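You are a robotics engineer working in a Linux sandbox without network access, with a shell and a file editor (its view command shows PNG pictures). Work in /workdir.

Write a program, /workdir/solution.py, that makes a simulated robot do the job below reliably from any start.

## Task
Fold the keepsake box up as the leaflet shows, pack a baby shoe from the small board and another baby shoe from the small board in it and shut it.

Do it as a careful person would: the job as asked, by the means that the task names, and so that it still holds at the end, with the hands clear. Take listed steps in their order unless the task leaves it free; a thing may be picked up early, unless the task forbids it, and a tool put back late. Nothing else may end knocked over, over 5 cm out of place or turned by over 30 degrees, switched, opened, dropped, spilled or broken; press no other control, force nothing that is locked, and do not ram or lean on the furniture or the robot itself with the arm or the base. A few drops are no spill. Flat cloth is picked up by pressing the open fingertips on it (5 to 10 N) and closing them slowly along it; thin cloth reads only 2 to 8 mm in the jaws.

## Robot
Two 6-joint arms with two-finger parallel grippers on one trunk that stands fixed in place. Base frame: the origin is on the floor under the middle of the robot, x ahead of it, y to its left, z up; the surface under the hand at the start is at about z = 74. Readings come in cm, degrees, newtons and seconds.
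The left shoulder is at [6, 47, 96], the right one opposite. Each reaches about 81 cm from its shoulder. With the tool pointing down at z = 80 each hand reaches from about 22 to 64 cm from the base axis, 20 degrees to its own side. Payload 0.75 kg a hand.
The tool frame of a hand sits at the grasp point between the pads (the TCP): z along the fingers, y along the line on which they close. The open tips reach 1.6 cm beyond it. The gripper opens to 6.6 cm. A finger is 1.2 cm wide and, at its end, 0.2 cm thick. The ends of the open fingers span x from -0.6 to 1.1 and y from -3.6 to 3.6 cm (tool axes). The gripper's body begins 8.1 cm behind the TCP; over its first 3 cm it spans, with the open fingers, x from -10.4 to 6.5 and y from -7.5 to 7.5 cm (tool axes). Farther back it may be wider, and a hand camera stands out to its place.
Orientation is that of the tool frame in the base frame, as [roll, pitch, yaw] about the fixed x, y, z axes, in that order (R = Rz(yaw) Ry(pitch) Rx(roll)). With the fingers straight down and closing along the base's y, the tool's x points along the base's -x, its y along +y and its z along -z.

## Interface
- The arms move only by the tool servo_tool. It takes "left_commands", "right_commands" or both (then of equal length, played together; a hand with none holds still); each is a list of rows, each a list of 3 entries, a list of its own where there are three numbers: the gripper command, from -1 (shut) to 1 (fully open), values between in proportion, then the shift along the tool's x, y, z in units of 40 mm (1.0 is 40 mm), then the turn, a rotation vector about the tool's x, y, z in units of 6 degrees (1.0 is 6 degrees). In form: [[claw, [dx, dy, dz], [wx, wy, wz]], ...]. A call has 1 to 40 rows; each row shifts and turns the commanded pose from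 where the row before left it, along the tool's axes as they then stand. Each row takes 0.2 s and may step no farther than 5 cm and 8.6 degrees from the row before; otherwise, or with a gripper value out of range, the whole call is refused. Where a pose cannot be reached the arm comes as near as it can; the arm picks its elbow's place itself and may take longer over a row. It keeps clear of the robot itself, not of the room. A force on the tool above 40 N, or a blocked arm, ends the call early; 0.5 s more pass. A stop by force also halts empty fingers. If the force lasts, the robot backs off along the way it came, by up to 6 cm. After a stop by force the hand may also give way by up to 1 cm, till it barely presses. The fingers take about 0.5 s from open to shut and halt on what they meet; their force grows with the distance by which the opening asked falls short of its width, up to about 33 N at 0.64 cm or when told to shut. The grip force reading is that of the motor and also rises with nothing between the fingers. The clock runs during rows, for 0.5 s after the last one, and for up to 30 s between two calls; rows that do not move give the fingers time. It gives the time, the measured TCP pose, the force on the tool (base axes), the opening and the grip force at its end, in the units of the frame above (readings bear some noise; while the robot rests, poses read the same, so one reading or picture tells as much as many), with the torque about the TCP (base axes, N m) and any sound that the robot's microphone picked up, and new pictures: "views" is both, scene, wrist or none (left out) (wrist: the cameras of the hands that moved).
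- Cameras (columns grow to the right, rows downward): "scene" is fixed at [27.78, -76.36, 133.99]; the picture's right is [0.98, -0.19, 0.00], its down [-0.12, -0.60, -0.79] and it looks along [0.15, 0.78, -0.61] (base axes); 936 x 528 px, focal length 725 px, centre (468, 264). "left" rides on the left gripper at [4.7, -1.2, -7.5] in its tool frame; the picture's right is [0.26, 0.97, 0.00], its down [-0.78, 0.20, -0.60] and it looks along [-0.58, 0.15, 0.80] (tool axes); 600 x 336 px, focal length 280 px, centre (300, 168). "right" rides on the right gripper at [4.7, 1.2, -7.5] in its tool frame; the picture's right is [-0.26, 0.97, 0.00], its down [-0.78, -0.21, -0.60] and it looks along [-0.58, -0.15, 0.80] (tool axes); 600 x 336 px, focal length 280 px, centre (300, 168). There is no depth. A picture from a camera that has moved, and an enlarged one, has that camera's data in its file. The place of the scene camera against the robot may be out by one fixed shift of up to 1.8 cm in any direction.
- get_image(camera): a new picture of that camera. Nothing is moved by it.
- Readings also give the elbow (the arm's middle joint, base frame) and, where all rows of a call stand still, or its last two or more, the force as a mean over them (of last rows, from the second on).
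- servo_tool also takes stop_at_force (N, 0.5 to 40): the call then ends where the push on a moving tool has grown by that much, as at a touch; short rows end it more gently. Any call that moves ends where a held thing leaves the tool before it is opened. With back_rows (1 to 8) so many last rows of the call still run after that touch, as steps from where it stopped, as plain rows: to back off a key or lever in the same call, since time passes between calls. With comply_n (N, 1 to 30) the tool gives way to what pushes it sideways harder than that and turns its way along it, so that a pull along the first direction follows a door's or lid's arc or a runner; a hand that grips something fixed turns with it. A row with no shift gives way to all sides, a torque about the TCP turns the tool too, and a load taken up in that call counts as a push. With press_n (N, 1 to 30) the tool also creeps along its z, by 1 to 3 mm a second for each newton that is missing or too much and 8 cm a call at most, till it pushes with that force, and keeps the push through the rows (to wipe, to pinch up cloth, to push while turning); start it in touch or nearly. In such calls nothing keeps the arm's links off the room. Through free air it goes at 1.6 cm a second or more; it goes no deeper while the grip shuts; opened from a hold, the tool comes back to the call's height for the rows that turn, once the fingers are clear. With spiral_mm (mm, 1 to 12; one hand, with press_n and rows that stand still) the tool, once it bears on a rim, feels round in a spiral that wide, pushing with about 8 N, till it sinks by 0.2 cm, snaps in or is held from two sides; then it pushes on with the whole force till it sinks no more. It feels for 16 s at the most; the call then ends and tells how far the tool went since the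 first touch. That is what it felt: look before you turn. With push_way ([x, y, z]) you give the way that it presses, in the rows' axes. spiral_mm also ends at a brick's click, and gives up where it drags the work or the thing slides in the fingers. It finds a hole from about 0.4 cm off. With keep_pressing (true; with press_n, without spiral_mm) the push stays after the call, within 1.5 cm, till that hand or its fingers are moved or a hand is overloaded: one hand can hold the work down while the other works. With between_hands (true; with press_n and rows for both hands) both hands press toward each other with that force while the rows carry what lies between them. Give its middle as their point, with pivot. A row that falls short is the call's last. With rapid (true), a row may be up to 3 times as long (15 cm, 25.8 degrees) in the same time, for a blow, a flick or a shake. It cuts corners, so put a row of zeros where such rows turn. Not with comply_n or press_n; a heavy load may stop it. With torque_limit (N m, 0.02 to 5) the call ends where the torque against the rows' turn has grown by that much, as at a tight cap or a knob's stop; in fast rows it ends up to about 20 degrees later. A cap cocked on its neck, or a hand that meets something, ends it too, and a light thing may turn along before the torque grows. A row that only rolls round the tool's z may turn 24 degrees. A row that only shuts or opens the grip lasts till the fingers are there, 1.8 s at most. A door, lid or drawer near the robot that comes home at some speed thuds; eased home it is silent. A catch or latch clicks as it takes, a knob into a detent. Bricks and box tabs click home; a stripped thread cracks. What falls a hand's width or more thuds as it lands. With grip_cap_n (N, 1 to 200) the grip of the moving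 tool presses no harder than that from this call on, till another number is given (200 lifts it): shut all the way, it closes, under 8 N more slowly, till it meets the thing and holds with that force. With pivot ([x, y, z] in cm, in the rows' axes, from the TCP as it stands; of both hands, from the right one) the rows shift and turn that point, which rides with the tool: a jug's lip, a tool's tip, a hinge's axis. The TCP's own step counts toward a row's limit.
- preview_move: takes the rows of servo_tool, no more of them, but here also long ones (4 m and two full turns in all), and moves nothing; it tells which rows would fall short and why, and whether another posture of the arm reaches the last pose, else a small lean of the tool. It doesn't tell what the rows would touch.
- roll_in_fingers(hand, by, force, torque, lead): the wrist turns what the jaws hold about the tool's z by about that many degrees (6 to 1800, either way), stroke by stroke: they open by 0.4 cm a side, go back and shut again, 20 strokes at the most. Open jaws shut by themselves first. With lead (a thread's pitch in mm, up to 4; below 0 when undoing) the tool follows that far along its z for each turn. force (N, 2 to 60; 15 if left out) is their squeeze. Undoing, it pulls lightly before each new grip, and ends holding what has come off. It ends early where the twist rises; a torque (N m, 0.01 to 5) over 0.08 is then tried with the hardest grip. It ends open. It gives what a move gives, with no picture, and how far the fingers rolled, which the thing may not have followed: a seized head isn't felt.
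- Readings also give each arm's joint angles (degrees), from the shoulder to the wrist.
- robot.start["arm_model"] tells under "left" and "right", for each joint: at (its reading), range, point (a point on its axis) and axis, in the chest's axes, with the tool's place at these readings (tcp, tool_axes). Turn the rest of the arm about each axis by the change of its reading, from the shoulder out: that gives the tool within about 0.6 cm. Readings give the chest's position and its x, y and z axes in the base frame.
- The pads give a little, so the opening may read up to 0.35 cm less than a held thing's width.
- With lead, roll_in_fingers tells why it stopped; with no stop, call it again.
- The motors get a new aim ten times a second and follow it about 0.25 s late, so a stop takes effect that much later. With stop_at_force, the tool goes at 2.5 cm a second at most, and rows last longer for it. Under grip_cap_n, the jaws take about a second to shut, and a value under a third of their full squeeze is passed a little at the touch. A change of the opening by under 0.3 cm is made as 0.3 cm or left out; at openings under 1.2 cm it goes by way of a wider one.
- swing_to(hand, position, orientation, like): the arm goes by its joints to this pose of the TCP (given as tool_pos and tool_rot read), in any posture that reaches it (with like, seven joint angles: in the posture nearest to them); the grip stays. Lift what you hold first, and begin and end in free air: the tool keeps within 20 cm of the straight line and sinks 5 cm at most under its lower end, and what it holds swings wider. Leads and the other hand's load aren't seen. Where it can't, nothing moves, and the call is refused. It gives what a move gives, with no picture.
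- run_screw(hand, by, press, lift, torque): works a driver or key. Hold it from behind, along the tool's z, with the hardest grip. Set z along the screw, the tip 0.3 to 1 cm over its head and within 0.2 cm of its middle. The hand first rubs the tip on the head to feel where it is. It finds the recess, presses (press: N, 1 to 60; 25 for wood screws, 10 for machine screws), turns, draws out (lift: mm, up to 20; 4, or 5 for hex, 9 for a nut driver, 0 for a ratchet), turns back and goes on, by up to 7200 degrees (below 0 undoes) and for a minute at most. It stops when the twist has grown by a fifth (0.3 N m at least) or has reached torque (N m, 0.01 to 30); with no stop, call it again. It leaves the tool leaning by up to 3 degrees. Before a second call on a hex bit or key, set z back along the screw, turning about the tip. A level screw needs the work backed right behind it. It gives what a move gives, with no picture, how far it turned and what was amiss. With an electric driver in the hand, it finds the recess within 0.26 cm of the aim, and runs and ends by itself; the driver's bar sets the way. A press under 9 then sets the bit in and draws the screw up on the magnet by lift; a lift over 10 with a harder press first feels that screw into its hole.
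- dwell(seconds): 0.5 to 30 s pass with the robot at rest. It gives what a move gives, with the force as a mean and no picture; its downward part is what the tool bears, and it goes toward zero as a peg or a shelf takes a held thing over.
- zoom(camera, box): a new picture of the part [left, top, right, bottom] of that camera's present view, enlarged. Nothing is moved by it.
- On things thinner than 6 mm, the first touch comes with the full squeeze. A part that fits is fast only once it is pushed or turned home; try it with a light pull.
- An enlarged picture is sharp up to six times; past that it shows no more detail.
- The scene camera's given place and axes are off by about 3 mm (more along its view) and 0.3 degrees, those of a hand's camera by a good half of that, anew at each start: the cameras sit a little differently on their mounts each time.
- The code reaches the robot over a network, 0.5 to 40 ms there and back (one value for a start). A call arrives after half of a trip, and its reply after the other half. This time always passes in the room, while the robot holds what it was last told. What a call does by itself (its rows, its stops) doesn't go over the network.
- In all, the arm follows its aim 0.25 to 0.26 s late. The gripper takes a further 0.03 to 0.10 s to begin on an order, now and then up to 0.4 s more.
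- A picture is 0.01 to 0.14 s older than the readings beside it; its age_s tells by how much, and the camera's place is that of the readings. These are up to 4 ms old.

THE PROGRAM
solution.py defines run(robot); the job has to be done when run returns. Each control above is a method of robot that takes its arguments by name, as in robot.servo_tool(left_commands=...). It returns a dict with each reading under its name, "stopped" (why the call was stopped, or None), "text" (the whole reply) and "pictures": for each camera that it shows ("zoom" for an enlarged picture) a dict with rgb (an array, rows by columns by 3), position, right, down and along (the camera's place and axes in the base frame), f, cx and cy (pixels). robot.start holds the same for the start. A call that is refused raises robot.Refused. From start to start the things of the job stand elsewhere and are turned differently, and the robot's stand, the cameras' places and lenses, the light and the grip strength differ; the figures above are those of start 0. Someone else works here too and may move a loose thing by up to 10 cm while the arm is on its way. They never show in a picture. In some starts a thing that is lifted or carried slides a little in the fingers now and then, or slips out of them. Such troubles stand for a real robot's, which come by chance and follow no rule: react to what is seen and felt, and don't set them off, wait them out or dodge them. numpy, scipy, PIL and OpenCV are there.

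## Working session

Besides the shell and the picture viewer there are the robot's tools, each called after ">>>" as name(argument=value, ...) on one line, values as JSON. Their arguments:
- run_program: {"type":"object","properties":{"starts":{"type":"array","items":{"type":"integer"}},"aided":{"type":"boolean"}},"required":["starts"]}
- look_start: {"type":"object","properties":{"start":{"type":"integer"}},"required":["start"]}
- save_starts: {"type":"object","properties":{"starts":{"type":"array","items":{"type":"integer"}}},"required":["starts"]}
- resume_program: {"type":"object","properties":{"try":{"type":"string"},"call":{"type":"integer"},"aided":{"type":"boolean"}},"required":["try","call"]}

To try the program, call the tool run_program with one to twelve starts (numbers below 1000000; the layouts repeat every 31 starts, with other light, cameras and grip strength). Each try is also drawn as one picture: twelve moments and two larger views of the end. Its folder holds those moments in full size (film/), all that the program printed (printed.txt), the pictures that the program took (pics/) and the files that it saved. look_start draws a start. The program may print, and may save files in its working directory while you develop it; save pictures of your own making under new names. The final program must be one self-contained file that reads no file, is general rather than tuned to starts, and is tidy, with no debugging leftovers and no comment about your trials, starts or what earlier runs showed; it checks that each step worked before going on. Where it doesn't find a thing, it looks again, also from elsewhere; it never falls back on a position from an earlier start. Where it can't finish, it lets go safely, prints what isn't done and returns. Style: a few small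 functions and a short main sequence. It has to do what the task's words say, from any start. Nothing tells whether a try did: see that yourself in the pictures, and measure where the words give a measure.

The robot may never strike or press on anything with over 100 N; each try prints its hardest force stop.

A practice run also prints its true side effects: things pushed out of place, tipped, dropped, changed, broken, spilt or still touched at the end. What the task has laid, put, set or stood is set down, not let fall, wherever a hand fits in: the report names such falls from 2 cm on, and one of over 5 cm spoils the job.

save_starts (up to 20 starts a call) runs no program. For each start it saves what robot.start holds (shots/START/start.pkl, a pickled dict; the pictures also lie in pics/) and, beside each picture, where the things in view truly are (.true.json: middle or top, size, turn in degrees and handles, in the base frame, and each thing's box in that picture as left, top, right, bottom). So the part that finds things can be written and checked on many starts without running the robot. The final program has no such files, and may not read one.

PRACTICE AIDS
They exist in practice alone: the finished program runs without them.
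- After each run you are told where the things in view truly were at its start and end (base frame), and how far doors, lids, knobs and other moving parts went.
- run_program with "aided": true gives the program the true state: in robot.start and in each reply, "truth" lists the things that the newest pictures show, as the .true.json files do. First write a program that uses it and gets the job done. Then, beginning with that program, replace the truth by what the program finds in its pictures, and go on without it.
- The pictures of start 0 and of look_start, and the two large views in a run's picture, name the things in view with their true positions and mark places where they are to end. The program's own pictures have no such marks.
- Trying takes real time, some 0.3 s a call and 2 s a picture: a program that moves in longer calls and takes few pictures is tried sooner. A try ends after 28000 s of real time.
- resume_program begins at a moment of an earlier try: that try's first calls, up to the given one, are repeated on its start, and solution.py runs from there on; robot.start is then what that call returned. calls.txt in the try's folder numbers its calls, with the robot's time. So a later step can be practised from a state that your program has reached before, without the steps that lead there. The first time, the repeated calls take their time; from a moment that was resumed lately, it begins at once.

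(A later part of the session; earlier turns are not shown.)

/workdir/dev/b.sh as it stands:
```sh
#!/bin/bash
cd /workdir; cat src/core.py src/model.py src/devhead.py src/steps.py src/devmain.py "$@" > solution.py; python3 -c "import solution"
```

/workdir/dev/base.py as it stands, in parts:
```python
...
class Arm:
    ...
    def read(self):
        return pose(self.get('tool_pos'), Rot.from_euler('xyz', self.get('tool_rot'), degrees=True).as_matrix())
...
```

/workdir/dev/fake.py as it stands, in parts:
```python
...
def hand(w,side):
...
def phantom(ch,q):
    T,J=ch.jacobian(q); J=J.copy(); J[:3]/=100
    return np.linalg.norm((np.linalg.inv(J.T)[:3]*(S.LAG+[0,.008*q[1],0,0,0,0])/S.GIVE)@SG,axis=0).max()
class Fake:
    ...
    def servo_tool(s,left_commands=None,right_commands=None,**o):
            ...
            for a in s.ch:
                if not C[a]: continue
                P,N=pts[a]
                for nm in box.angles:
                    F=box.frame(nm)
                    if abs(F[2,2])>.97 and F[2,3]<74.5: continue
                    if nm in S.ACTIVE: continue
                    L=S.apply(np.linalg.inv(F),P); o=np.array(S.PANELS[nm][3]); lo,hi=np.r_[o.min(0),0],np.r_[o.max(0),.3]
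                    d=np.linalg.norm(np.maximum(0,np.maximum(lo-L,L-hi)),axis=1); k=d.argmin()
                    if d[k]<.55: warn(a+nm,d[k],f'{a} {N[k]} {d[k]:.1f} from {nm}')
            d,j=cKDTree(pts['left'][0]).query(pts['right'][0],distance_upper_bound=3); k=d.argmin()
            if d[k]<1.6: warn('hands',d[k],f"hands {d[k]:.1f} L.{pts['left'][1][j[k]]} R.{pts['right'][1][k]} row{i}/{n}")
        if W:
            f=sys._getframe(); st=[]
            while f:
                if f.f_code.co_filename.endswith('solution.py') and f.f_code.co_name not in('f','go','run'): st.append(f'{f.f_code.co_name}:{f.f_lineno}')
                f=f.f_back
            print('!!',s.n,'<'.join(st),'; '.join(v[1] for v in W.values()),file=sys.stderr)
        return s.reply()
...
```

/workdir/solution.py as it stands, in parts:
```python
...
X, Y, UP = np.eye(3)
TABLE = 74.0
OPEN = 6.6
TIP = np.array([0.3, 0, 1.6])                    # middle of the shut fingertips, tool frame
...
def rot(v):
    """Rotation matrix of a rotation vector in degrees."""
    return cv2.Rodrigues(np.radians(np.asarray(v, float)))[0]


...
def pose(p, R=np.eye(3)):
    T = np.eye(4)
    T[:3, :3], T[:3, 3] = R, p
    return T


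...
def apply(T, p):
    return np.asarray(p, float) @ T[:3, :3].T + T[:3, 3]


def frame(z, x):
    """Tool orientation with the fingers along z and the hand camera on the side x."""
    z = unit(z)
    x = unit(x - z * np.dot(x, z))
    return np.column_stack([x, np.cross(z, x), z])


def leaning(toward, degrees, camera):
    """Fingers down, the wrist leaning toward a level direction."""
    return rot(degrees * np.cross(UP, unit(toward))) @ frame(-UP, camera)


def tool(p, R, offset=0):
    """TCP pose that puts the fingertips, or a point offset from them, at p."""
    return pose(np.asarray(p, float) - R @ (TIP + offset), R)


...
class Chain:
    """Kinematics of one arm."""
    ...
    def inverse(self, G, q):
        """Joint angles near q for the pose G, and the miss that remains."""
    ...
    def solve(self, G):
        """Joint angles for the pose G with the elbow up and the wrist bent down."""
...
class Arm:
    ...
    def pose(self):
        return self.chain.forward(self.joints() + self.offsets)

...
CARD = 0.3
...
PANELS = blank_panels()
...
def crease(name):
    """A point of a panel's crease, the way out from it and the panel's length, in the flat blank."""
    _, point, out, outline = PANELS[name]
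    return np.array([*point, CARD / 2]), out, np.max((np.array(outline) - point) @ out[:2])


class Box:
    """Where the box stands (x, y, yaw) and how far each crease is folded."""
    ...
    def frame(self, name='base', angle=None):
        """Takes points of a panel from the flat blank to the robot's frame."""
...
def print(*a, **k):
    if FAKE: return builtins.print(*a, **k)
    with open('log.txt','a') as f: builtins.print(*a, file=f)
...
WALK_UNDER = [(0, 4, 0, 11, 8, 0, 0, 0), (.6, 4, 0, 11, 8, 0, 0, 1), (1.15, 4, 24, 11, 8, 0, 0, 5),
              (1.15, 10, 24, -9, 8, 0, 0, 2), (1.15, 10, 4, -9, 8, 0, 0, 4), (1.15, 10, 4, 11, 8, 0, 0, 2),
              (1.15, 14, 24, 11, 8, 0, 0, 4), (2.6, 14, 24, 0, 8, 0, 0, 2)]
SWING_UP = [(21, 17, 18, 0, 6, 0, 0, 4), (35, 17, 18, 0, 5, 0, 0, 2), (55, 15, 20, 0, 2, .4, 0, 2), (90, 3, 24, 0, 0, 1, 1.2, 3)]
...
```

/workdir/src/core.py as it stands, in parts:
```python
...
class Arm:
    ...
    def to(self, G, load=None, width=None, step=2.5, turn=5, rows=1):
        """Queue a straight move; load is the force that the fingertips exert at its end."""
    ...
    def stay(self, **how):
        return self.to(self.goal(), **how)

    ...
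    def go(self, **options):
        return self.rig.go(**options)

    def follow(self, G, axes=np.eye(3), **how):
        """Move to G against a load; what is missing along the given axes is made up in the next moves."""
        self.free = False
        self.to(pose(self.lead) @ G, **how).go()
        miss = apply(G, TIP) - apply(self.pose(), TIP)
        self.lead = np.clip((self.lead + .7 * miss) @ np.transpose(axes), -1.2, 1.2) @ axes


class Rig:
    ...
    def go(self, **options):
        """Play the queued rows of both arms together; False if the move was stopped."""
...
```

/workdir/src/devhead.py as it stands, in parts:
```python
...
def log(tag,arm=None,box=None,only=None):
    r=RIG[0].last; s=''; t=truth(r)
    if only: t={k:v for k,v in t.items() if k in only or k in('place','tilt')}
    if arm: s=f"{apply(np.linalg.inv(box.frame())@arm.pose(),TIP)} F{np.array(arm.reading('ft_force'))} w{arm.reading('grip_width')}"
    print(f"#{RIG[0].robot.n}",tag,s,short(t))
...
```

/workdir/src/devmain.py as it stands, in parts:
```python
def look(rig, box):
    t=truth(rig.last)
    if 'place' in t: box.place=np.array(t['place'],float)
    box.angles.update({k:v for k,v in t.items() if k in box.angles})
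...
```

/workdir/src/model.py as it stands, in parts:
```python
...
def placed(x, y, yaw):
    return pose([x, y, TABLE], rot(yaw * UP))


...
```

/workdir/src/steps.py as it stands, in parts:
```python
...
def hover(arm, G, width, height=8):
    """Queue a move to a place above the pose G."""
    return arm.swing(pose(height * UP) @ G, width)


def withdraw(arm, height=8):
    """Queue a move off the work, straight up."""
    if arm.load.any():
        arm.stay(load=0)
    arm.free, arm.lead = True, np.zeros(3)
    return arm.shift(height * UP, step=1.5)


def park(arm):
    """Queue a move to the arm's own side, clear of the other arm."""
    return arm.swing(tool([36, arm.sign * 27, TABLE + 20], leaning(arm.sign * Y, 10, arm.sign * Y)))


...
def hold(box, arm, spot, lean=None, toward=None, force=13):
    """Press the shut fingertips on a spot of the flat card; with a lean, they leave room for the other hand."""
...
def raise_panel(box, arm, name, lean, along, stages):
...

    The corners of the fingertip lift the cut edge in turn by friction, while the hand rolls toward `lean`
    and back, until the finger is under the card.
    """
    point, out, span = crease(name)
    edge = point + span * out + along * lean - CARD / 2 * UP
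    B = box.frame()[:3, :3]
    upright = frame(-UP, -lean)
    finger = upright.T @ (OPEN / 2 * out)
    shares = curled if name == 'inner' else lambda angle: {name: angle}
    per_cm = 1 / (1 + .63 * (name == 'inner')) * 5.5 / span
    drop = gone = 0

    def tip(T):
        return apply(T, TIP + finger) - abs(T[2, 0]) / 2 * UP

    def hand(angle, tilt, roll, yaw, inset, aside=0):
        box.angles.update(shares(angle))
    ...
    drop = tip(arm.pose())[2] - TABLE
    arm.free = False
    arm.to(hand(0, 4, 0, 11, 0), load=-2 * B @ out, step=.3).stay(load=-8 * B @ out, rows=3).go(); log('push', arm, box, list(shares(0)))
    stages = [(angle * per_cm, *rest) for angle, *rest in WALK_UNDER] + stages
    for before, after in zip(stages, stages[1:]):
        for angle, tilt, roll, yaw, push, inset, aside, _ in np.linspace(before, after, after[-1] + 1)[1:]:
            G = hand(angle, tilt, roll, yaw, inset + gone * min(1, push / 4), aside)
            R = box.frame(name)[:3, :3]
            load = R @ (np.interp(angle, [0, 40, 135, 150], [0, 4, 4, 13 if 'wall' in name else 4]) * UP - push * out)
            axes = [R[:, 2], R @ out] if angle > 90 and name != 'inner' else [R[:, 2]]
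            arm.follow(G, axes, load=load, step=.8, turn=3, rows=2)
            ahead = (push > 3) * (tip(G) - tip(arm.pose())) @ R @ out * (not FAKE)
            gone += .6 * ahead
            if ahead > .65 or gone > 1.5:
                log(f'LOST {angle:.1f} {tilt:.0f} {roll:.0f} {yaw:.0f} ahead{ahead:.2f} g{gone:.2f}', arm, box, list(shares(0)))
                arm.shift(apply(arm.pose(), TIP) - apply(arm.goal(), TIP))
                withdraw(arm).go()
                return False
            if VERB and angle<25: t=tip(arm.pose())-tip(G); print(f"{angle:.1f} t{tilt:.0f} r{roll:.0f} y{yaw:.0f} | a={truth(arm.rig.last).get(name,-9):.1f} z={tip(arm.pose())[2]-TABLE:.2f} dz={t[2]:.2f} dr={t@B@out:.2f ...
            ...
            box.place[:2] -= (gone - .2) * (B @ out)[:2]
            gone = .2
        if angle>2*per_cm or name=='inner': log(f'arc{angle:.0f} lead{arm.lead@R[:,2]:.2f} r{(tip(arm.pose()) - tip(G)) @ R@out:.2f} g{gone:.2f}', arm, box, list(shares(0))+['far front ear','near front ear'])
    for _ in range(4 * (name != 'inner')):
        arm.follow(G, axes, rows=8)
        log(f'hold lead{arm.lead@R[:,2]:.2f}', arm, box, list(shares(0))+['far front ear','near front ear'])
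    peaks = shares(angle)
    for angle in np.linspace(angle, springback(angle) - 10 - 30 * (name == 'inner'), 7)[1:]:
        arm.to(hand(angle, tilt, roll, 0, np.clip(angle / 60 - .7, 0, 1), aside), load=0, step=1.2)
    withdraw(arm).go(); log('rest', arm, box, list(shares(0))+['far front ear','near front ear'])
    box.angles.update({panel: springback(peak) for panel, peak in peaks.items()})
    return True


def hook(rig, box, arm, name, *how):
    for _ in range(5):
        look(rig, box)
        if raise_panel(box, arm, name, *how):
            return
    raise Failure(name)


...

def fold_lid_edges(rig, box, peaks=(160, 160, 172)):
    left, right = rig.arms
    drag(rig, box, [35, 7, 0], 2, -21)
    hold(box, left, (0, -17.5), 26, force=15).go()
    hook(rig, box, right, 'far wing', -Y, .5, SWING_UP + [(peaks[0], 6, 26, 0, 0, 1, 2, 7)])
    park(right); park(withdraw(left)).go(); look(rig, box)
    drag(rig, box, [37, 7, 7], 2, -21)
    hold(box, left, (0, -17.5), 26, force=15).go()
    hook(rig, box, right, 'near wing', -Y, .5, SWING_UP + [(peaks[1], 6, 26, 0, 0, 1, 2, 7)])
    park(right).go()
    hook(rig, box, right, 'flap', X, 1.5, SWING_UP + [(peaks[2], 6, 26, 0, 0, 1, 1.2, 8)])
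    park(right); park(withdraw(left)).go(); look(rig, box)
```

View /workdir/start0/pics/000_scene.png

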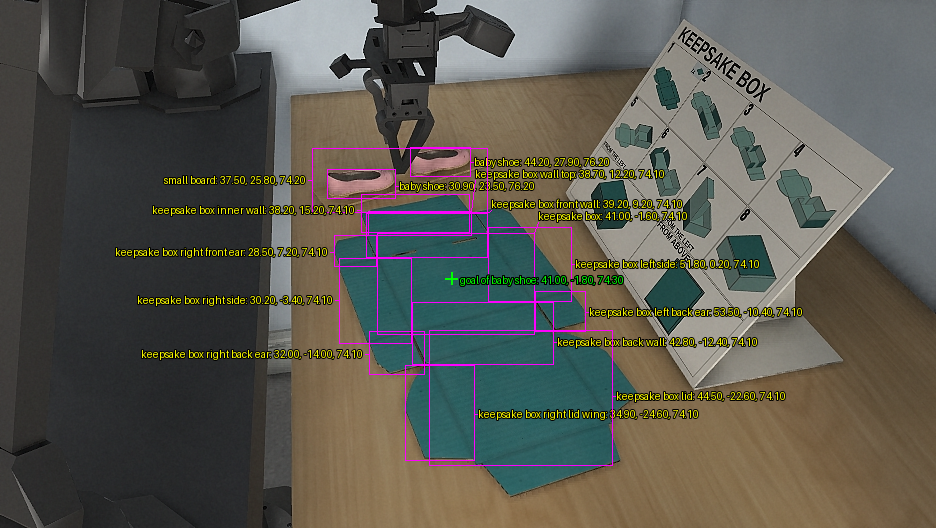

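View /workdir/runs/051_start0/film/11_575s.png

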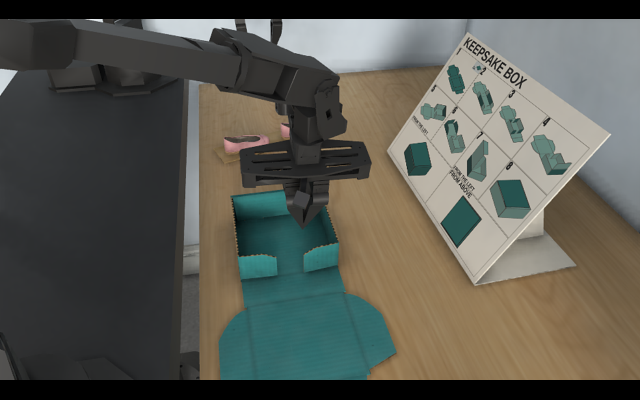

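```bash
cd /workdir; cat > dev/srch.py <<'EOF'
import sys,pickle,numpy as np
sys.path.insert(0,'/workdir'); sys.path.insert(0,'/workdir/dev')
import solution as S
from solution import *
from fake import hand,phantom,cKDTree
from builtins import print
st=pickle.load(open('/workdir/shots/0/start.pkl','rb')); CH={a:Chain(st,a) for a in('left','right')}
TRAY={'far wall':90,'near wall':90,'far front ear':90,'near front ear':90,'far back ear':88,'near back ear':88,'front':90,'top':80,'inner':99}
def hookpath(name,lean,along,stages,angles,cam=-1):
    box=Box([0,0,0]); box.angles.update(angles)
    point,out,span=crease(name); edge=point+span*out+along*lean-CARD/2*UP
    upright=frame(-UP,cam*lean); finger=upright.T@(OPEN/2*out)
    tip=lambda T: apply(T,TIP+finger)-abs(T[2,0])/2*UP
    res=[]
    for angle,tilt,roll,yaw,push,inset,aside,_ in WALK_UNDER+stages:
        box.angles[name]=angle
        p=apply(box.frame(name),edge-inset*out+aside*lean)
        R=rot(yaw*np.cross(lean,out))@rot(tilt*np.cross(UP,out))@rot(roll*np.cross(UP,lean))@upright
        res.append((pose(p-tip(pose(0,R)),R),OPEN,dict(box.angles)))
    return res
def panel_gap(P,angles,skip=()):
    box=Box([0,0,0]); box.angles.update(angles); best=(9,'')
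    for nm in box.angles:
        F=box.frame(nm)
        if nm in skip or (F[2,2]>.97 and F[2,3]<74.5): continue
        L=apply(np.linalg.inv(F),P); dz=np.maximum(0,abs(L[:,2]-.15)-.15); o=np.array(PANELS[nm][3],np.float32)
        k=(dz<2)&np.all((L[:,:2]>o.min(0)-2)&(L[:,:2]<o.max(0)+2),1)
        for l,z in zip(L[k],dz[k]):
            d=np.hypot(z,max(0,-cv2.pointPolygonTest(o,(float(l[0]),float(l[1])),True)))
            best=min(best,(round(d,1),nm))
    return best
def kin(side,path,place):
    B=pose([place[0],place[1],0],rot(place[2]*UP)); ch=CH[side]; q=None; o=dict(ph=0,pitch=99,spin=0,stand=99,leaf=99,miss=0)
    for G,w,_ in path:
        T=B@G; q,m=ch.solve(T) if q is None else ch.inverse(T,q)
        P=apply(T,HP(w,side)); k=P[:,2]<84
        o['ph']=max(o['ph'],phantom(ch,q)); o['pitch']=min(o['pitch'],q[4]); o['spin']=max(o['spin'],abs(q[5])); o['miss']=max(o['miss'],m)
        if k.any(): o['stand']=min(o['stand'],P[k,0].min())
        k=abs(P[:,1])<20
        if k.any(): o['leaf']=min(o['leaf'],(51+(P[k,2]-74)*.5-P[k,0]).min())
    return {k:round(float(v)) for k,v in o.items()}
_H={}
def HP(w,side):
    k=(round(w,1),side)
    if k not in _H: _H[k]=hand(*k)[0]
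    return _H[k]
def hands(path,side,H,w=0):
    t=cKDTree(apply(H,HP(w,'left' if side=='right' else 'right')))
    return [round(t.query(apply(G,HP(ww,side)))[0].min(),1) for G,ww,_ in path]
def holdpose(spot,lean,toward,cam=None):
    return tool([*spot,TABLE+CARD],leaning(toward,lean,-np.array(toward) if cam is None else cam))
EOF
cat > tmp/s1.py <<'EOF'
import sys; sys.path.insert(0,'/workdir/dev')
from srch import *
for name in ('far wing','near wing'):
    path=hookpath(name,-Y,-.5,SWING_UP+[(125,4,26,0,0,1,1.5,0),(160,6,26,0,0,1,1.5,7)],TRAY)
    print(name,[panel_gap(apply(G,HP(w,'right')),a,[name]) for G,w,a in path][-5:])
    for spot,lean in (((0,-17.5),30),((0,-18),34),((0,-17),34)):
        H=holdpose(spot,lean,Y); print(spot,lean,hands(path,'right',H),panel_gap(apply(H,HP(0,'left')),TRAY))
    H=holdpose((0,-17.5),33,Y)
    for place in ((32,7,0),(35,7,0),(38,7,0),(31,6.5,10),(34,6.5,10),(29,5.5,20),(32,5.5,20),(27,5,30),(29,5,30),(27,4.5,40)):
        print(place,kin('right',path,place),kin('left',[(H,0,0)],place))
EOF
python3 tmp/s1.py
```

```text
far wing [(9, ''), (9, ''), (9, ''), (9, ''), (9, '')]
(0, -17.5) 30 [np.float64(2.4), np.float64(2.4), np.float64(6.5), np.float64(4.0), np.float64(1.7), np.float64(3.3), np.float64(6.3), np.float64(5.0), np.float64(4.0), np.float64(3.7), np.float64(3.4), np.float64(5.0), np.float64(4.8), np.float64(3.9)] (np.float64(1.3), 'far back ear')
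(0, -18) 34 [np.float64(2.5), np.float64(2.5), np.float64(6.7), np.float64(4.2), np.float64(1.8), np.float64(3.4), np.float64(6.5), np.float64(5.2), np.float64(4.2), np.float64(3.9), np.float64(3.7), np.float64(5.3), np.float64(5.0), np.float64(4.2)] (np.float64(0.7), 'far back ear')
(0, -17) 34 [np.float64(3.4), np.float64(3.4), np.float64(7.6), np.float64(5.1), np.float64(2.5), np.float64(4.2), np.float64(7.4), np.float64(6.0), np.float64(5.1), np.float64(4.8), np.float64(4.6), np.float64(6.1), np.float64(5.8), np.float64(5.1)] (np.float64(1.2), 'far back ear')
(32, 7, 0) {'ph': 22, 'pitch': 33, 'spin': 130, 'stand': 27, 'leaf': 3, 'miss': 0} {'ph': 27, 'pitch': 30, 'spin': 126, 'stand': 24, 'leaf': 15, 'miss': 0}
(35, 7, 0) {'ph': 25, 'pitch': 36, 'spin': 129, 'stand': 30, 'leaf': 0, 'miss': 0} {'ph': 30, 'pitch': 34, 'spin': 125, 'stand': 28, 'leaf': 12, 'miss': 0}
(38, 7, 0) {'ph': 30, 'pitch': 40, 'spin': 129, 'stand': 33, 'leaf': -3, 'miss': 0} {'ph': 35, 'pitch': 39, 'spin': 125, 'stand': 30, 'leaf': 9, 'miss': 0}
(31, 6.5, 10) {'ph': 27, 'pitch': 42, 'spin': 122, 'stand': 31, 'leaf': -1, 'miss': 0} {'ph': 28, 'pitch': 27, 'spin': 142, 'stand': 25, 'leaf': 14, 'miss': 0}
(34, 6.5, 10) {'ph': 33, 'pitch': 46, 'spin': 121, 'stand': 34, 'leaf': -4, 'miss': 0} {'ph': 31, 'pitch': 31, 'spin': 140, 'stand': 28, 'leaf': 11, 'miss': 0}
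(29, 5.5, 20) {'ph': 36, 'pitch': 51, 'spin': 115, 'stand': 33, 'leaf': -2, 'miss': 0} {'ph': 28, 'pitch': 24, 'spin': 163, 'stand': 25, 'leaf': 15, 'miss': 0}
(32, 5.5, 20) {'ph': 58, 'pitch': 55, 'spin': 114, 'stand': 36, 'leaf': -5, 'miss': 0} {'ph': 31, 'pitch': 28, 'spin': 160, 'stand': 28, 'leaf': 12, 'miss': 0}
(27, 5, 30) {'ph': 97, 'pitch': 59, 'spin': 108, 'stand': 35, 'leaf': -5, 'miss': 2} {'ph': 27, 'pitch': 23, 'spin': 173, 'stand': 25, 'leaf': 15, 'miss': 0}
(29, 5, 30) {'ph': 174, 'pitch': 75, 'spin': 168, 'stand': 37, 'leaf': -7, 'miss': 22} {'ph': 28, 'pitch': 25, 'spin': 175, 'stand': 27, 'leaf': 13, 'miss': 2}
(27, 4.5, 40) {'ph': 332, 'pitch': 72, 'spin': 108, 'stand': 39, 'leaf': -9, 'miss': 16} {'ph': 28, 'pitch': 25, 'spin': 155, 'stand': 25, 'leaf': 13, 'miss': 0}
near wing [(9, ''), (9, ''), (9, ''), (9, ''), (9, '')]
(0, -17.5) 30 [np.float64(2.4), np.float64(2.4), np.float64(6.5), np.float64(4.5), np.float64(2.3), np.float64(2.9), np.float64(6.7), np.float64(5.8), np.float64(5.5), np.float64(5.4), np.float64(4.4), np.float64(5.0), np.float64(4.9), np.float64(4.1)] (np.float64(1.3), 'far back ear')
(0, -18) 34 [np.float64(2.5), np.float64(2.5), np.float64(6.7), np.float64(4.4), np.float64(2.5), np.float64(3.1), np.float64(6.9), np.float64(5.7), np.float64(5.4), np.float64(5.3), np.float64(4.6), np.float64(5.3), np.float64(5.1), np.float64(4.3)] (np.float64(0.7), 'far back ear')
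(0, -17) 34 [np.float64(3.5), np.float64(3.5), np.float64(7.6), np.float64(5.3), np.float64(3.2), np.float64(4.0), np.float64(7.7), np.float64(6.5), np.float64(6.3), np.float64(6.2), np.float64(5.4), np.float64(6.2), np.float64(5.9), np.float64(5.2)] (np.float64(1.2), 'far back ear')
(32, 7, 0) {'ph': 23, 'pitch': -23, 'spin': 175, 'stand': 12, 'leaf': 18, 'miss': 37} {'ph': 27, 'pitch': 30, 'spin': 126, 'stand': 24, 'leaf': 15, 'miss': 0}
(35, 7, 0) {'ph': 22, 'pitch': -8, 'spin': 175, 'stand': 15, 'leaf': 15, 'miss': 7} {'ph': 30, 'pitch': 34, 'spin': 125, 'stand': 28, 'leaf': 12, 'miss': 0}
(38, 7, 0) {'ph': 22, 'pitch': -6, 'spin': 175, 'stand': 18, 'leaf': 12, 'miss': 5} {'ph': 35, 'pitch': 39, 'spin': 125, 'stand': 30, 'leaf': 9, 'miss': 0}
(31, 6.5, 10) {'ph': 181, 'pitch': -11, 'spin': 175, 'stand': 16, 'leaf': 14, 'miss': 4} {'ph': 28, 'pitch': 27, 'spin': 142, 'stand': 25, 'leaf': 14, 'miss': 0}
(34, 6.5, 10) {'ph': 37, 'pitch': -31, 'spin': 175, 'stand': 19, 'leaf': 11, 'miss': 29} {'ph': 31, 'pitch': 31, 'spin': 140, 'stand': 28, 'leaf': 11, 'miss': 0}
(29, 5.5, 20) {'ph': 20, 'pitch': -36, 'spin': 175, 'stand': 19, 'leaf': 11, 'miss': 24} {'ph': 28, 'pitch': 24, 'spin': 163, 'stand': 25, 'leaf': 15, 'miss': 0}
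(32, 5.5, 20) {'ph': 18, 'pitch': 12, 'spin': 138, 'stand': 22, 'leaf': 8, 'miss': 0} {'ph': 31, 'pitch': 28, 'spin': 160, 'stand': 28, 'leaf': 12, 'miss': 0}
(27, 5, 30) {'ph': 18, 'pitch': 17, 'spin': 123, 'stand': 21, 'leaf': 9, 'miss': 0} {'ph': 27, 'pitch': 23, 'spin': 173, 'stand': 25, 'leaf': 15, 'miss': 0}
(29, 5, 30) {'ph': 18, 'pitch': 19, 'spin': 121, 'stand': 23, 'leaf': 7, 'miss': 0} {'ph': 28, 'pitch': 25, 'spin': 175, 'stand': 27, 'leaf': 13, 'miss': 2}
(27, 4.5, 40) {'ph': 20, 'pitch': 25, 'spin': 107, 'stand': 26, 'leaf': 5, 'miss': 0} {'ph': 28, 'pitch': 25, 'spin': 155, 'stand': 25, 'leaf': 13, 'miss': 0}
```

```bash
cd /workdir; sed -i 's/return \[round(t.query(apply(G,HP(ww,side)))\[0\].min(),1)/return [round(float(t.query(apply(G,HP(ww,side)))[0].min()),1)/; s/best=min(best,(round(d,1),nm))/best=min(best,(round(float(d),1),nm))/' dev/srch.py
cat > tmp/s1.py <<'EOF'
import sys; sys.path.insert(0,'/workdir/dev')
from srch import *
path=hookpath('near wing',-Y,-.5,SWING_UP+[(125,4,26,0,0,1,1.5,0),(160,6,26,0,0,1,1.5,7)],TRAY)
for place in ((33,5.5,20),(34,5.5,17),(32,5.3,23)):
    print(place,[kin('right',[p],place)['pitch'] for p in path], kin('left',[(holdpose((0,-17.5),33,Y),0,0)],place))
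W=dict(TRAY); W.update({'far wing':90,'near wing':90})
for lean in (X,-X):
  for cam in (-1,1):
   for A in (TRAY,W):
    path=hookpath('flap',lean,-1,SWING_UP+[(125,4,20,0,0,1,1,0),(172,6,20,0,0,1,1,7)],A,cam)
    print(lean,cam,A is W,[panel_gap(apply(G,HP(w,'right')),a,['flap'])[0] for G,w,a in path])
   for spot,l in (((0,-17.5),33),((0,-20),36)):
        H=holdpose(spot,l,Y); print('  ',spot,l,hands(path,'right',H),panel_gap(apply(H,HP(0,'left')),TRAY))
   for place in ((32,7,0),(35,7,0),(31,6.5,10),(33,5.5,20)):
        print('   ',place,kin('right',path,place),kin('left',[(H,0,0)],place))
EOF
python3 tmp/s1.py
```

```text
(33, 5.5, 20) [33, 33, 24, 28, 23, 23, 14, 20, 13, 15, 21, 40, 41, 38] {'ph': 32, 'pitch': 29, 'spin': 159, 'stand': 29, 'leaf': 11, 'miss': 0}
(34, 5.5, 17) [33, 33, 22, 26, 23, 23, 12, 18, 11, 13, 19, 38, 39, 36] {'ph': 34, 'pitch': 31, 'spin': 153, 'stand': 29, 'leaf': 10, 'miss': 0}
(32, 5.3, 23) [33, 33, 25, 30, 23, 23, 16, 22, 15, 17, 23, 42, 43, 40] {'ph': 31, 'pitch': 28, 'spin': 165, 'stand': 28, 'leaf': 11, 'miss': 0}
[1. 0. 0.] -1 False [9, 9, 9, 9, 9, 9, 9, 9, 9, 9, 9, 9, 9, 9]
[1. 0. 0.] -1 True [9, 9, 2.2, 3.8, 9, 9, 9, 9, 9, 9, 9, 9, 9, 9]
   (0, -17.5) 33 [5.4, 5.4, 6.1, 5.7, 6.2, 6.6, 8.1, 7.3, 7.9, 7.3, 5.6, 2.1, 0.2, 0.4] (1.0, 'far back ear')
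   (0, -20) 36 [3.6, 3.6, 4.1, 3.8, 4.2, 4.7, 6.2, 5.4, 6.0, 5.3, 3.7, 0.2, 0.3, 0.1] (0.0, 'far back ear')
    (32, 7, 0) {'ph': 19, 'pitch': 29, 'spin': 48, 'stand': 25, 'leaf': 8, 'miss': 0} {'ph': 30, 'pitch': 30, 'spin': 125, 'stand': 24, 'leaf': 15, 'miss': 0}
    (35, 7, 0) {'ph': 21, 'pitch': 32, 'spin': 45, 'stand': 28, 'leaf': 5, 'miss': 0} {'ph': 34, 'pitch': 34, 'spin': 125, 'stand': 28, 'leaf': 12, 'miss': 0}
    (31, 6.5, 10) {'ph': 21, 'pitch': 35, 'spin': 33, 'stand': 30, 'leaf': 5, 'miss': 0} {'ph': 31, 'pitch': 27, 'spin': 142, 'stand': 25, 'leaf': 14, 'miss': 0}
    (33, 5.5, 20) {'ph': 29, 'pitch': 44, 'spin': 18, 'stand': 37, 'leaf': -3, 'miss': 0} {'ph': 39, 'pitch': 30, 'spin': 159, 'stand': 30, 'leaf': 10, 'miss': 0}
[1. 0. 0.] 1 False [9, 9, 9, 9, 9, 9, 9, 9, 9, 9, 9, 9, 9, 9]
[1. 0. 0.] 1 True [9, 9, 2.4, 3.7, 9, 9, 9, 9, 9, 9, 9, 9, 9, 9]
   (0, -17.5) 33 [5.4, 5.4, 6.0, 5.7, 6.3, 6.6, 8.1, 7.3, 7.9, 7.2, 5.6, 2.1, 0.4, 0.2] (1.0, 'far back ear')
   (0, -20) 36 [3.5, 3.5, 4.0, 3.8, 4.4, 4.7, 6.2, 5.4, 6.0, 5.3, 3.7, 0.1, 0.2, 0.1] (0.0, 'far back ear')
    (32, 7, 0) {'ph': 19, 'pitch': 28, 'spin': 175, 'stand': 20, 'leaf': 14, 'miss': 0} {'ph': 30, 'pitch': 30, 'spin': 125, 'stand': 24, 'leaf': 15, 'miss': 0}
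    (35, 7, 0) {'ph': 20, 'pitch': 32, 'spin': 175, 'stand': 23, 'leaf': 11, 'miss': 0} {'ph': 34, 'pitch': 34, 'spin': 125, 'stand': 28, 'leaf': 12, 'miss': 0}
    (31, 6.5, 10) {'ph': 21, 'pitch': 34, 'spin': 175, 'stand': 25, 'leaf': 10, 'miss': 2} {'ph': 31, 'pitch': 27, 'spin': 142, 'stand': 25, 'leaf': 14, 'miss': 0}
    (33, 5.5, 20) {'ph': 28, 'pitch': 43, 'spin': 175, 'stand': 33, 'leaf': 4, 'miss': 5} {'ph': 39, 'pitch': 30, 'spin': 159, 'stand': 30, 'leaf': 10, 'miss': 0}
[-1. -0. -0.] -1 False [9, 9, 9, 9, 9, 9, 9, 9, 9, 9, 9, 9, 9, 9]
[-1. -0. -0.] -1 True [9, 9, 2.2, 3.8, 9, 9, 9, 9, 9, 9, 9, 9, 9, 9]
   (0, -17.5) 33 [5.3, 5.3, 6.6, 6.2, 6.2, 6.6, 8.4, 7.6, 8.0, 7.4, 5.8, 2.1, 0.4, 0.4] (1.0, 'far back ear')
   (0, -20) 36 [3.4, 3.4, 4.9, 4.3, 4.3, 4.6, 6.6, 5.8, 6.1, 5.5, 3.9, 0.5, 0.3, 0.2] (0.0, 'far back ear')
    (32, 7, 0) {'ph': 30, 'pitch': -10, 'spin': 175, 'stand': 16, 'leaf': 17, 'miss': 3} {'ph': 30, 'pitch': 30, 'spin': 125, 'stand': 24, 'leaf': 15, 'miss': 0}
    (35, 7, 0) {'ph': 21, 'pitch': -7, 'spin': 175, 'stand': 19, 'leaf': 14, 'miss': 6} {'ph': 34, 'pitch': 34, 'spin': 125, 'stand': 28, 'leaf': 12, 'miss': 0}
    (31, 6.5, 10) {'ph': 27, 'pitch': -24, 'spin': 175, 'stand': 20, 'leaf': 13, 'miss': 28} {'ph': 31, 'pitch': 27, 'spin': 142, 'stand': 25, 'leaf': 14, 'miss': 0}
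    (33, 5.5, 20) {'ph': 19, 'pitch': 7, 'spin': 175, 'stand': 26, 'leaf': 7, 'miss': 19} {'ph': 39, 'pitch': 30, 'spin': 159, 'stand': 30, 'leaf': 10, 'miss': 0}
[-1. -0. -0.] 1 False [9, 9, 9, 9, 9, 9, 9, 9, 9, 9, 9, 9, 9, 9]
[-1. -0. -0.] 1 True [9, 9, 2.4, 2.2, 9, 9, 9, 9, 9, 9, 9, 9, 9, 9]
   (0, -17.5) 33 [5.2, 5.2, 6.3, 6.2, 6.3, 6.5, 8.3, 7.6, 8.0, 7.4, 5.8, 2.1, 0.5, 0.3] (1.0, 'far back ear')
   (0, -20) 36 [3.3, 3.3, 4.5, 4.3, 4.4, 4.5, 6.4, 5.8, 6.1, 5.5, 3.9, 0.4, 0.3, 0.1] (0.0, 'far back ear')
    (32, 7, 0) {'ph': 24, 'pitch': -9, 'spin': 137, 'stand': 22, 'leaf': 13, 'miss': 0} {'ph': 30, 'pitch': 30, 'spin': 125, 'stand': 24, 'leaf': 15, 'miss': 0}
    (35, 7, 0) {'ph': 22, 'pitch': -6, 'spin': 126, 'stand': 25, 'leaf': 10, 'miss': 0} {'ph': 34, 'pitch': 34, 'spin': 125, 'stand': 28, 'leaf': 12, 'miss': 0}
    (31, 6.5, 10) {'ph': 25, 'pitch': 2, 'spin': 128, 'stand': 25, 'leaf': 9, 'miss': 0} {'ph': 31, 'pitch': 27, 'spin': 142, 'stand': 25, 'leaf': 14, 'miss': 0}
    (33, 5.5, 20) {'ph': 19, 'pitch': 8, 'spin': 54, 'stand': 31, 'leaf': 1, 'miss': 0} {'ph': 39, 'pitch': 30, 'spin': 159, 'stand': 30, 'leaf': 10, 'miss': 0}
```

```bash
cd /workdir; python3 - <<'EOF'
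import re
s=open('src/steps.py').read()
s=s[:s.index('def fold_lid_edges')].rstrip()+'''


def carry(rig, box, place):
    """Take the near wall in the right hand's jaws and slide the box to a place."""
    arm, ACT = rig.right, ['near wall']
    grip = tool([-8.15, 0, 3.5], leaning(-Y, 20, Y))
    G = box.frame() @ grip
    hover(arm, G, 4.5, 6).to(G, step=1.5).stay(width=0, rows=6).go(); log('held', arm, box)
    arm.to(placed(*place) @ grip, step=2, turn=3).stay(rows=2).go(); log('carried', arm, box)
    box.place = np.array(place, float)
    arm.stay(width=4, rows=3)
    park(withdraw(arm, 6)).go(); look(rig, box); log('placed')


def fold_lid_edges(rig, box, peaks=(160, 160, 172)):
    left, right = rig.arms
    carry(rig, box, [33, 7, 0])
    hold(box, left, (0, -18.5), 33, force=17).go()
    hook(rig, box, right, 'flap', X, -1, SWING_UP + [(peaks[2], 6, 20, 0, 0, 1, 1, 8)])
    park(right); park(withdraw(left)).go(); look(rig, box)
    hold(box, left, (0, -17.5), 33, force=15).go()
    hook(rig, box, right, 'far wing', -Y, -.5, SWING_UP + [(peaks[0], 6, 26, 0, 0, 1, 1.5, 7)])
    park(right); park(withdraw(left)).go(); look(rig, box)
    carry(rig, box, [32.5, 5.4, 21])
    hold(box, left, (0, -17.5), 33, force=15).go()
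    hook(rig, box, right, 'near wing', -Y, -.5, SWING_UP + [(peaks[1], 6, 26, 0, 0, 1, 1.5, 7)])
    park(right); park(withdraw(left)).go(); look(rig, box)
'''
s=s.replace("""    finger = upright.T @ (OPEN / 2 * out)
""","""    outer = upright.T @ out / 2
""").replace("""    def tip(T):
        return apply(T, TIP + finger) - abs(T[2, 0]) / 2 * UP
""","""    def opening():
        return np.interp(box.angles[name], [50, 110], [OPEN, 3 if name == 'flap' else OPEN])

    def tip(T):
        return apply(T, TIP + opening() * outer) - abs(T[2, 0]) / 2 * UP
""").replace("arm.follow(G, axes, load=load, step=.8, turn=3, rows=2)","arm.follow(G, axes, load=load, width=opening(), step=.8, turn=3, rows=2)")
s=s.replace("np.clip(angle / 60 - .7, 0, 1), aside), load=0, step=1.2)","np.clip(angle / 60 - .7, 0, 1), aside), load=0, width=opening(), step=1.2)")
s=s.replace("13 if 'wall' in name else 4]","4 if name == 'inner' else 13]")
open('src/steps.py','w').write(s)
f=open('dev/fake.py').read()
f=f.replace("""d=np.linalg.norm(np.maximum(0,np.maximum(lo-L,L-hi)),axis=1); k=d.argmin()
""","""d=np.linalg.norm(np.maximum(0,np.maximum(lo-L,L-hi)),axis=1)
                    for j in np.nonzero(d<.55)[0]: d[j]=np.hypot(max(0,abs(L[j,2]-.15)-.15),max(0,-S.cv2.pointPolygonTest(o.astype(np.float32),(float(L[j,0]),float(L[j,1])),True)))
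                    k=d.argmin()
""")
open('dev/fake.py','w').write(f)
EOF
dev/b.sh src/x5.py && python3 dev/fake.py
```

```text
calls 157 time 273.1000000000005 #157 EDGES   None!! 4 carry:638<fold_lid_edges:646 right finger1 0.1 from front; right finger1 0.2 from top; right finger1 0.3 from inner; right finger1 0.0 from near front ear
!! 7 fold_lid_edges:647 left mount 0.2 from far back ear
!! 45 follow:214<raise_panel:477<hook:504<fold_lid_edges:648 hands 1.2 L.cam R.rail row1/2
!! 46 follow:214<raise_panel:477<hook:504<fold_lid_edges:648 hands 1.0 L.cam R.rail row1/2
!! 47 follow:214<raise_panel:477<hook:504<fold_lid_edges:648 hands 0.5 L.cam R.rail row1/2
!! 48 follow:214<raise_panel:477<hook:504<fold_lid_edges:648 hands 0.2 L.cam R.rail row0/2
!! 49 follow:214<raise_panel:491<hook:504<fold_lid_edges:648 hands 0.3 L.cam R.rail row0/8
!! 50 follow:214<raise_panel:491<hook:504<fold_lid_edges:648 hands 0.4 L.cam R.rail row0/8
!! 51 follow:214<raise_panel:491<hook:504<fold_lid_edges:648 hands 0.2 L.cam R.rail row0/8
!! 52 follow:214<raise_panel:491<hook:504<fold_lid_edges:648 hands 0.3 L.cam R.rail row1/8
!! 53 raise_panel:496<hook:504<fold_lid_edges:648 hands 0.4 L.cam R.rail row0/15
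!! 54 fold_lid_edges:649 left body z 75.4; left mount 0.2 from far back ear; left mount 0.2 from near back ear
!! 63 follow:214<raise_panel:477<hook:504<fold_lid_edges:651 right finger-1 0.3 from flap
!! 64 follow:214<raise_panel:477<hook:504<fold_lid_edges:651 right finger-1 0.0 from flap
!! 65 follow:214<raise_panel:477<hook:504<fold_lid_edges:651 right finger-1 0.0 from flap
!! 66 follow:214<raise_panel:477<hook:504<fold_lid_edges:651 right finger-1 0.0 from flap
!! 72 follow:214<raise_panel:477<hook:504<fold_lid_edges:651 hands 1.6 L.cam R.rail row0/4
!! 77 follow:214<raise_panel:477<hook:504<fold_lid_edges:651 right finger-1 0.2 from flap
!! 97 follow:214<raise_panel:477<hook:504<fold_lid_edges:651 right finger1 0.4 from flap
!! 99 follow:214<raise_panel:491<hook:504<fold_lid_edges:651 right finger1 0.4 from flap
!! 100 follow:214<raise_panel:491<hook:504<fold_lid_edges:651 right finger-1 0.5 from flap
!! 101 follow:214<raise_panel:491<hook:504<fold_lid_edges:651 right finger1 0.4 from flap
!! 102 raise_panel:496<hook:504<fold_lid_edges:651 right finger1 0.0 from flap
!! 103 fold_lid_edges:652 left mount 0.5 from near back ear
!! 116 follow:214<raise_panel:477<hook:504<fold_lid_edges:655 right finger1 0.1 from flap
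!! 117 follow:214<raise_panel:477<hook:504<fold_lid_edges:655 right finger1 0.1 from flap
!! 118 follow:214<raise_panel:477<hook:504<fold_lid_edges:655 right finger1 0.0 from flap
!! 119 follow:214<raise_panel:477<hook:504<fold_lid_edges:655 right finger1 0.0 from flap
!! 130 follow:214<raise_panel:477<hook:504<fold_lid_edges:655 right finger1 0.2 from flap
```

```bash
cd /workdir; python3 - <<'EOF'
s=open('src/steps.py').read()
s=s[:s.index('def fold_lid_edges')].rstrip()+'''


def fold_lid_edges(rig, box, peaks=(160, 160, 172)):
    left, right = rig.arms
    for name, place, peak in (('far wing', [33, 7, 0], peaks[0]), ('near wing', [32.5, 5.4, 21], peaks[1])):
        carry(rig, box, place)
        hold(box, left, (0, -17.5), 33, force=15).go()
        hook(rig, box, right, name, -Y, -.5, SWING_UP + [(peak, 6, 26, 0, 0, 1, 1.5, 7)])
        park(right); park(withdraw(left)).go(); look(rig, box)
    carry(rig, box, [32, 6.5, 8])
    hold(box, left, (0, -18.5), 32, force=17).go()
    hook(rig, box, right, 'flap', X, -.5, SWING_UP[:2] + [(55, 19, 14, 0, 2, .4, 0, 2), (90, 22, 8, 0, 0, 1, 0, 3), (peaks[2], 24, 4, 0, 0, 1, 0, 8)])
    park(right); park(withdraw(left)).go(); look(rig, box)
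'''
s=s.replace("""    arm.to(placed(*place) @ grip, step=2, turn=3).stay(rows=2).go(); log('carried', arm, box)
    box.place = np.array(place, float)
""","""    box.place = np.array(place, float)
    arm.to(box.frame() @ grip, step=2, turn=3).stay(rows=2).go(); log('carried', arm, box)
""")
open('src/steps.py','w').write(s)
EOF
dev/b.sh src/x5.py && python3 dev/fake.py
```

```text
calls 160 time 291.2000000000002 #160 EDGES   None!! 4 carry:639<fold_lid_edges:647 right finger1 0.0 from near back ear
!! 53 fold_lid_edges:650 left mount 0.5 from near back ear
!! 108 carry:637<fold_lid_edges:651 right finger-1 near stand x=18.9 z=82.5
!! 112 fold_lid_edges:652 left mount 0.2 from far back ear; left mount 0.3 from near back ear
!! 159 fold_lid_edges:654 left mount 0.1 from far back ear; left mount 0.1 from near back ear
```

>>> resume_program(try="051_start0", call=258, aided=true)

```text
start 0: the program ran to its end; ended at 876 s after 160 calls; force stops 0; side effects: none; picture: runs/052_start0/film.png
truly, at the start (base frame, cm): keepsake box middle [41.0, -1.6, 74.1], turned -171.0 degrees; baby shoe middle [44.2, 27.9, 76.2], turned -68.0 degrees; keepsake box inside top [41.0, -1.8, 74.3], turned -171.0 degrees; baby shoe middle [30.9, 23.5, 76.2], turned -73.0 degrees; keepsake box right side middle [30.2, -3.4, 74.1], turned to -0.0 degrees (shut 90.0, open 0.0); keepsake box right back ear middle [32.0, -14.0, 74.1], turned to 0.0 degrees (shut 90.0, open 0.0); keepsake box back wall middle [42.8, -12.4, 74.1], turned to -0.0 degrees (shut 90.0, open 0.0); keepsake box right front ear middle [28.5, 7.2, 74.1], turned to -0.0 degrees (shut 90.0, open 0.0); keepsake box right lid wing middle [34.9, -24.6, 74.1], turned to 0.0 degrees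 (shut 90.0, open 0.0); keepsake box lid middle [44.5, -22.6, 74.1], turned to 0.0 degrees (shut 90.0, open 0.0); keepsake box front wall middle [39.2, 9.2, 74.1], turned to -0.0 degrees (shut 90.0, open 0.0); keepsake box left side middle [51.8, 0.2, 74.1], turned to -0.0 degrees (shut 90.0, open 0.0); keepsake box left back ear middle [53.5, -10.4, 74.1], turned to 0.0 degrees (shut 90.0, open 0.0); keepsake box wall top middle [38.7, 12.2, 74.1], turned to -0.0 degrees (shut 90.0, open 0.0); small board middle [37.5, 25.8, 74.2], turned -71.0 degrees; keepsake box inner wall middle [38.2, 15.2, 74.1], turned to -0.0 degrees (shut 90.0, open 0.0)
truly, at the end (base frame, cm): keepsake box middle [32.5, 6.7, 74.2], turned -172.0 degrees; baby shoe middle [44.2, 27.9, 76.2], turned -68.0 degrees; keepsake box inside top [32.5, 6.5, 74.3], turned -172.0 degrees; baby shoe middle [30.9, 23.5, 76.2], turned -73.0 degrees; keepsake box lid flap middle [36.5, -21.6, 76.4], turned to 99.3 degrees (shut 90.0, open 0.0); keepsake box wall top middle [31.4, 14.5, 79.7], turned to 80.7 degrees (shut 90.0, open 0.0); small board middle [37.5, 25.8, 74.2], turned -71.0 degrees; keepsake box left front ear middle [36.6, 15.2, 77.0], turned to 89.6 degrees (shut 90.0, open 0.0); keepsake box front wall middle [31.3, 14.8, 76.9], turned to 89.6 degrees (shut 90.0, open 0.0); keepsake box inner wall middle [31.4, 14.1, 77.0], turned to 98.4 degrees (shut 90.0, open 0.0); keepsake box right lid wing middle [28.0, -15.8, 76.3], turned to 93.7 degrees (shut 90.0, open 0.0); keepsake box left lid wing middle [42.8, -13.7, 76.2], turned to 99.5 degrees (shut 90.0, open 0.0); keepsake box right front ear middle [26.2, 13.7, 76.9], turned to 89.6 degrees (shut 90.0, open 0.0); keepsake box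 lid middle [35.5, -14.4, 74.1], turned to 0.0 degrees (shut 90.0, open 0.0); keepsake box left side middle [40.6, 7.8, 76.9], turned to 88.9 degrees (shut 90.0, open 0.0); keepsake box right side middle [24.4, 5.6, 76.9], turned to 90.1 degrees (shut 90.0, open 0.0)
truly, parts that move: keepsake box right side turns from 90 (shut) to 0 (open) degrees: -0 at the start, -0 to 90.4 on the way, 90.1 at the end; keepsake box right back ear turns from 90 (shut) to 0 (open) degrees: 0 at the start, 0 to 87.2 on the way, 87 at the end; keepsake box back wall turns from 90 (shut) to 0 (open) degrees: -0 at the start, -0.9 to 0.2 on the way, -0 at the end; keepsake box right front ear turns from 90 (shut) to 0 (open) degrees: -0 at the start, -0 to 93.7 on the way, 89.6 at the end; keepsake box right lid wing turns from 90 (shut) to 0 (open) degrees: 0 at the start, 0 to 159.4 on the way, 93.7 at the end; keepsake box lid turns from 90 (shut) to 0 (open) degrees: 0 at the start, -0.2 to 0.1 on the way, 0 at the end; keepsake box front wall turns from 90 (shut) to 0 (open) degrees: -0 at the start, -0 to 90.6 on the way, 89.6 at the end; keepsake box left side turns from 90 (shut) to 0 (open) degrees: -0 at the start, -0 to 90.4 on the way, 88.9 at the end
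```

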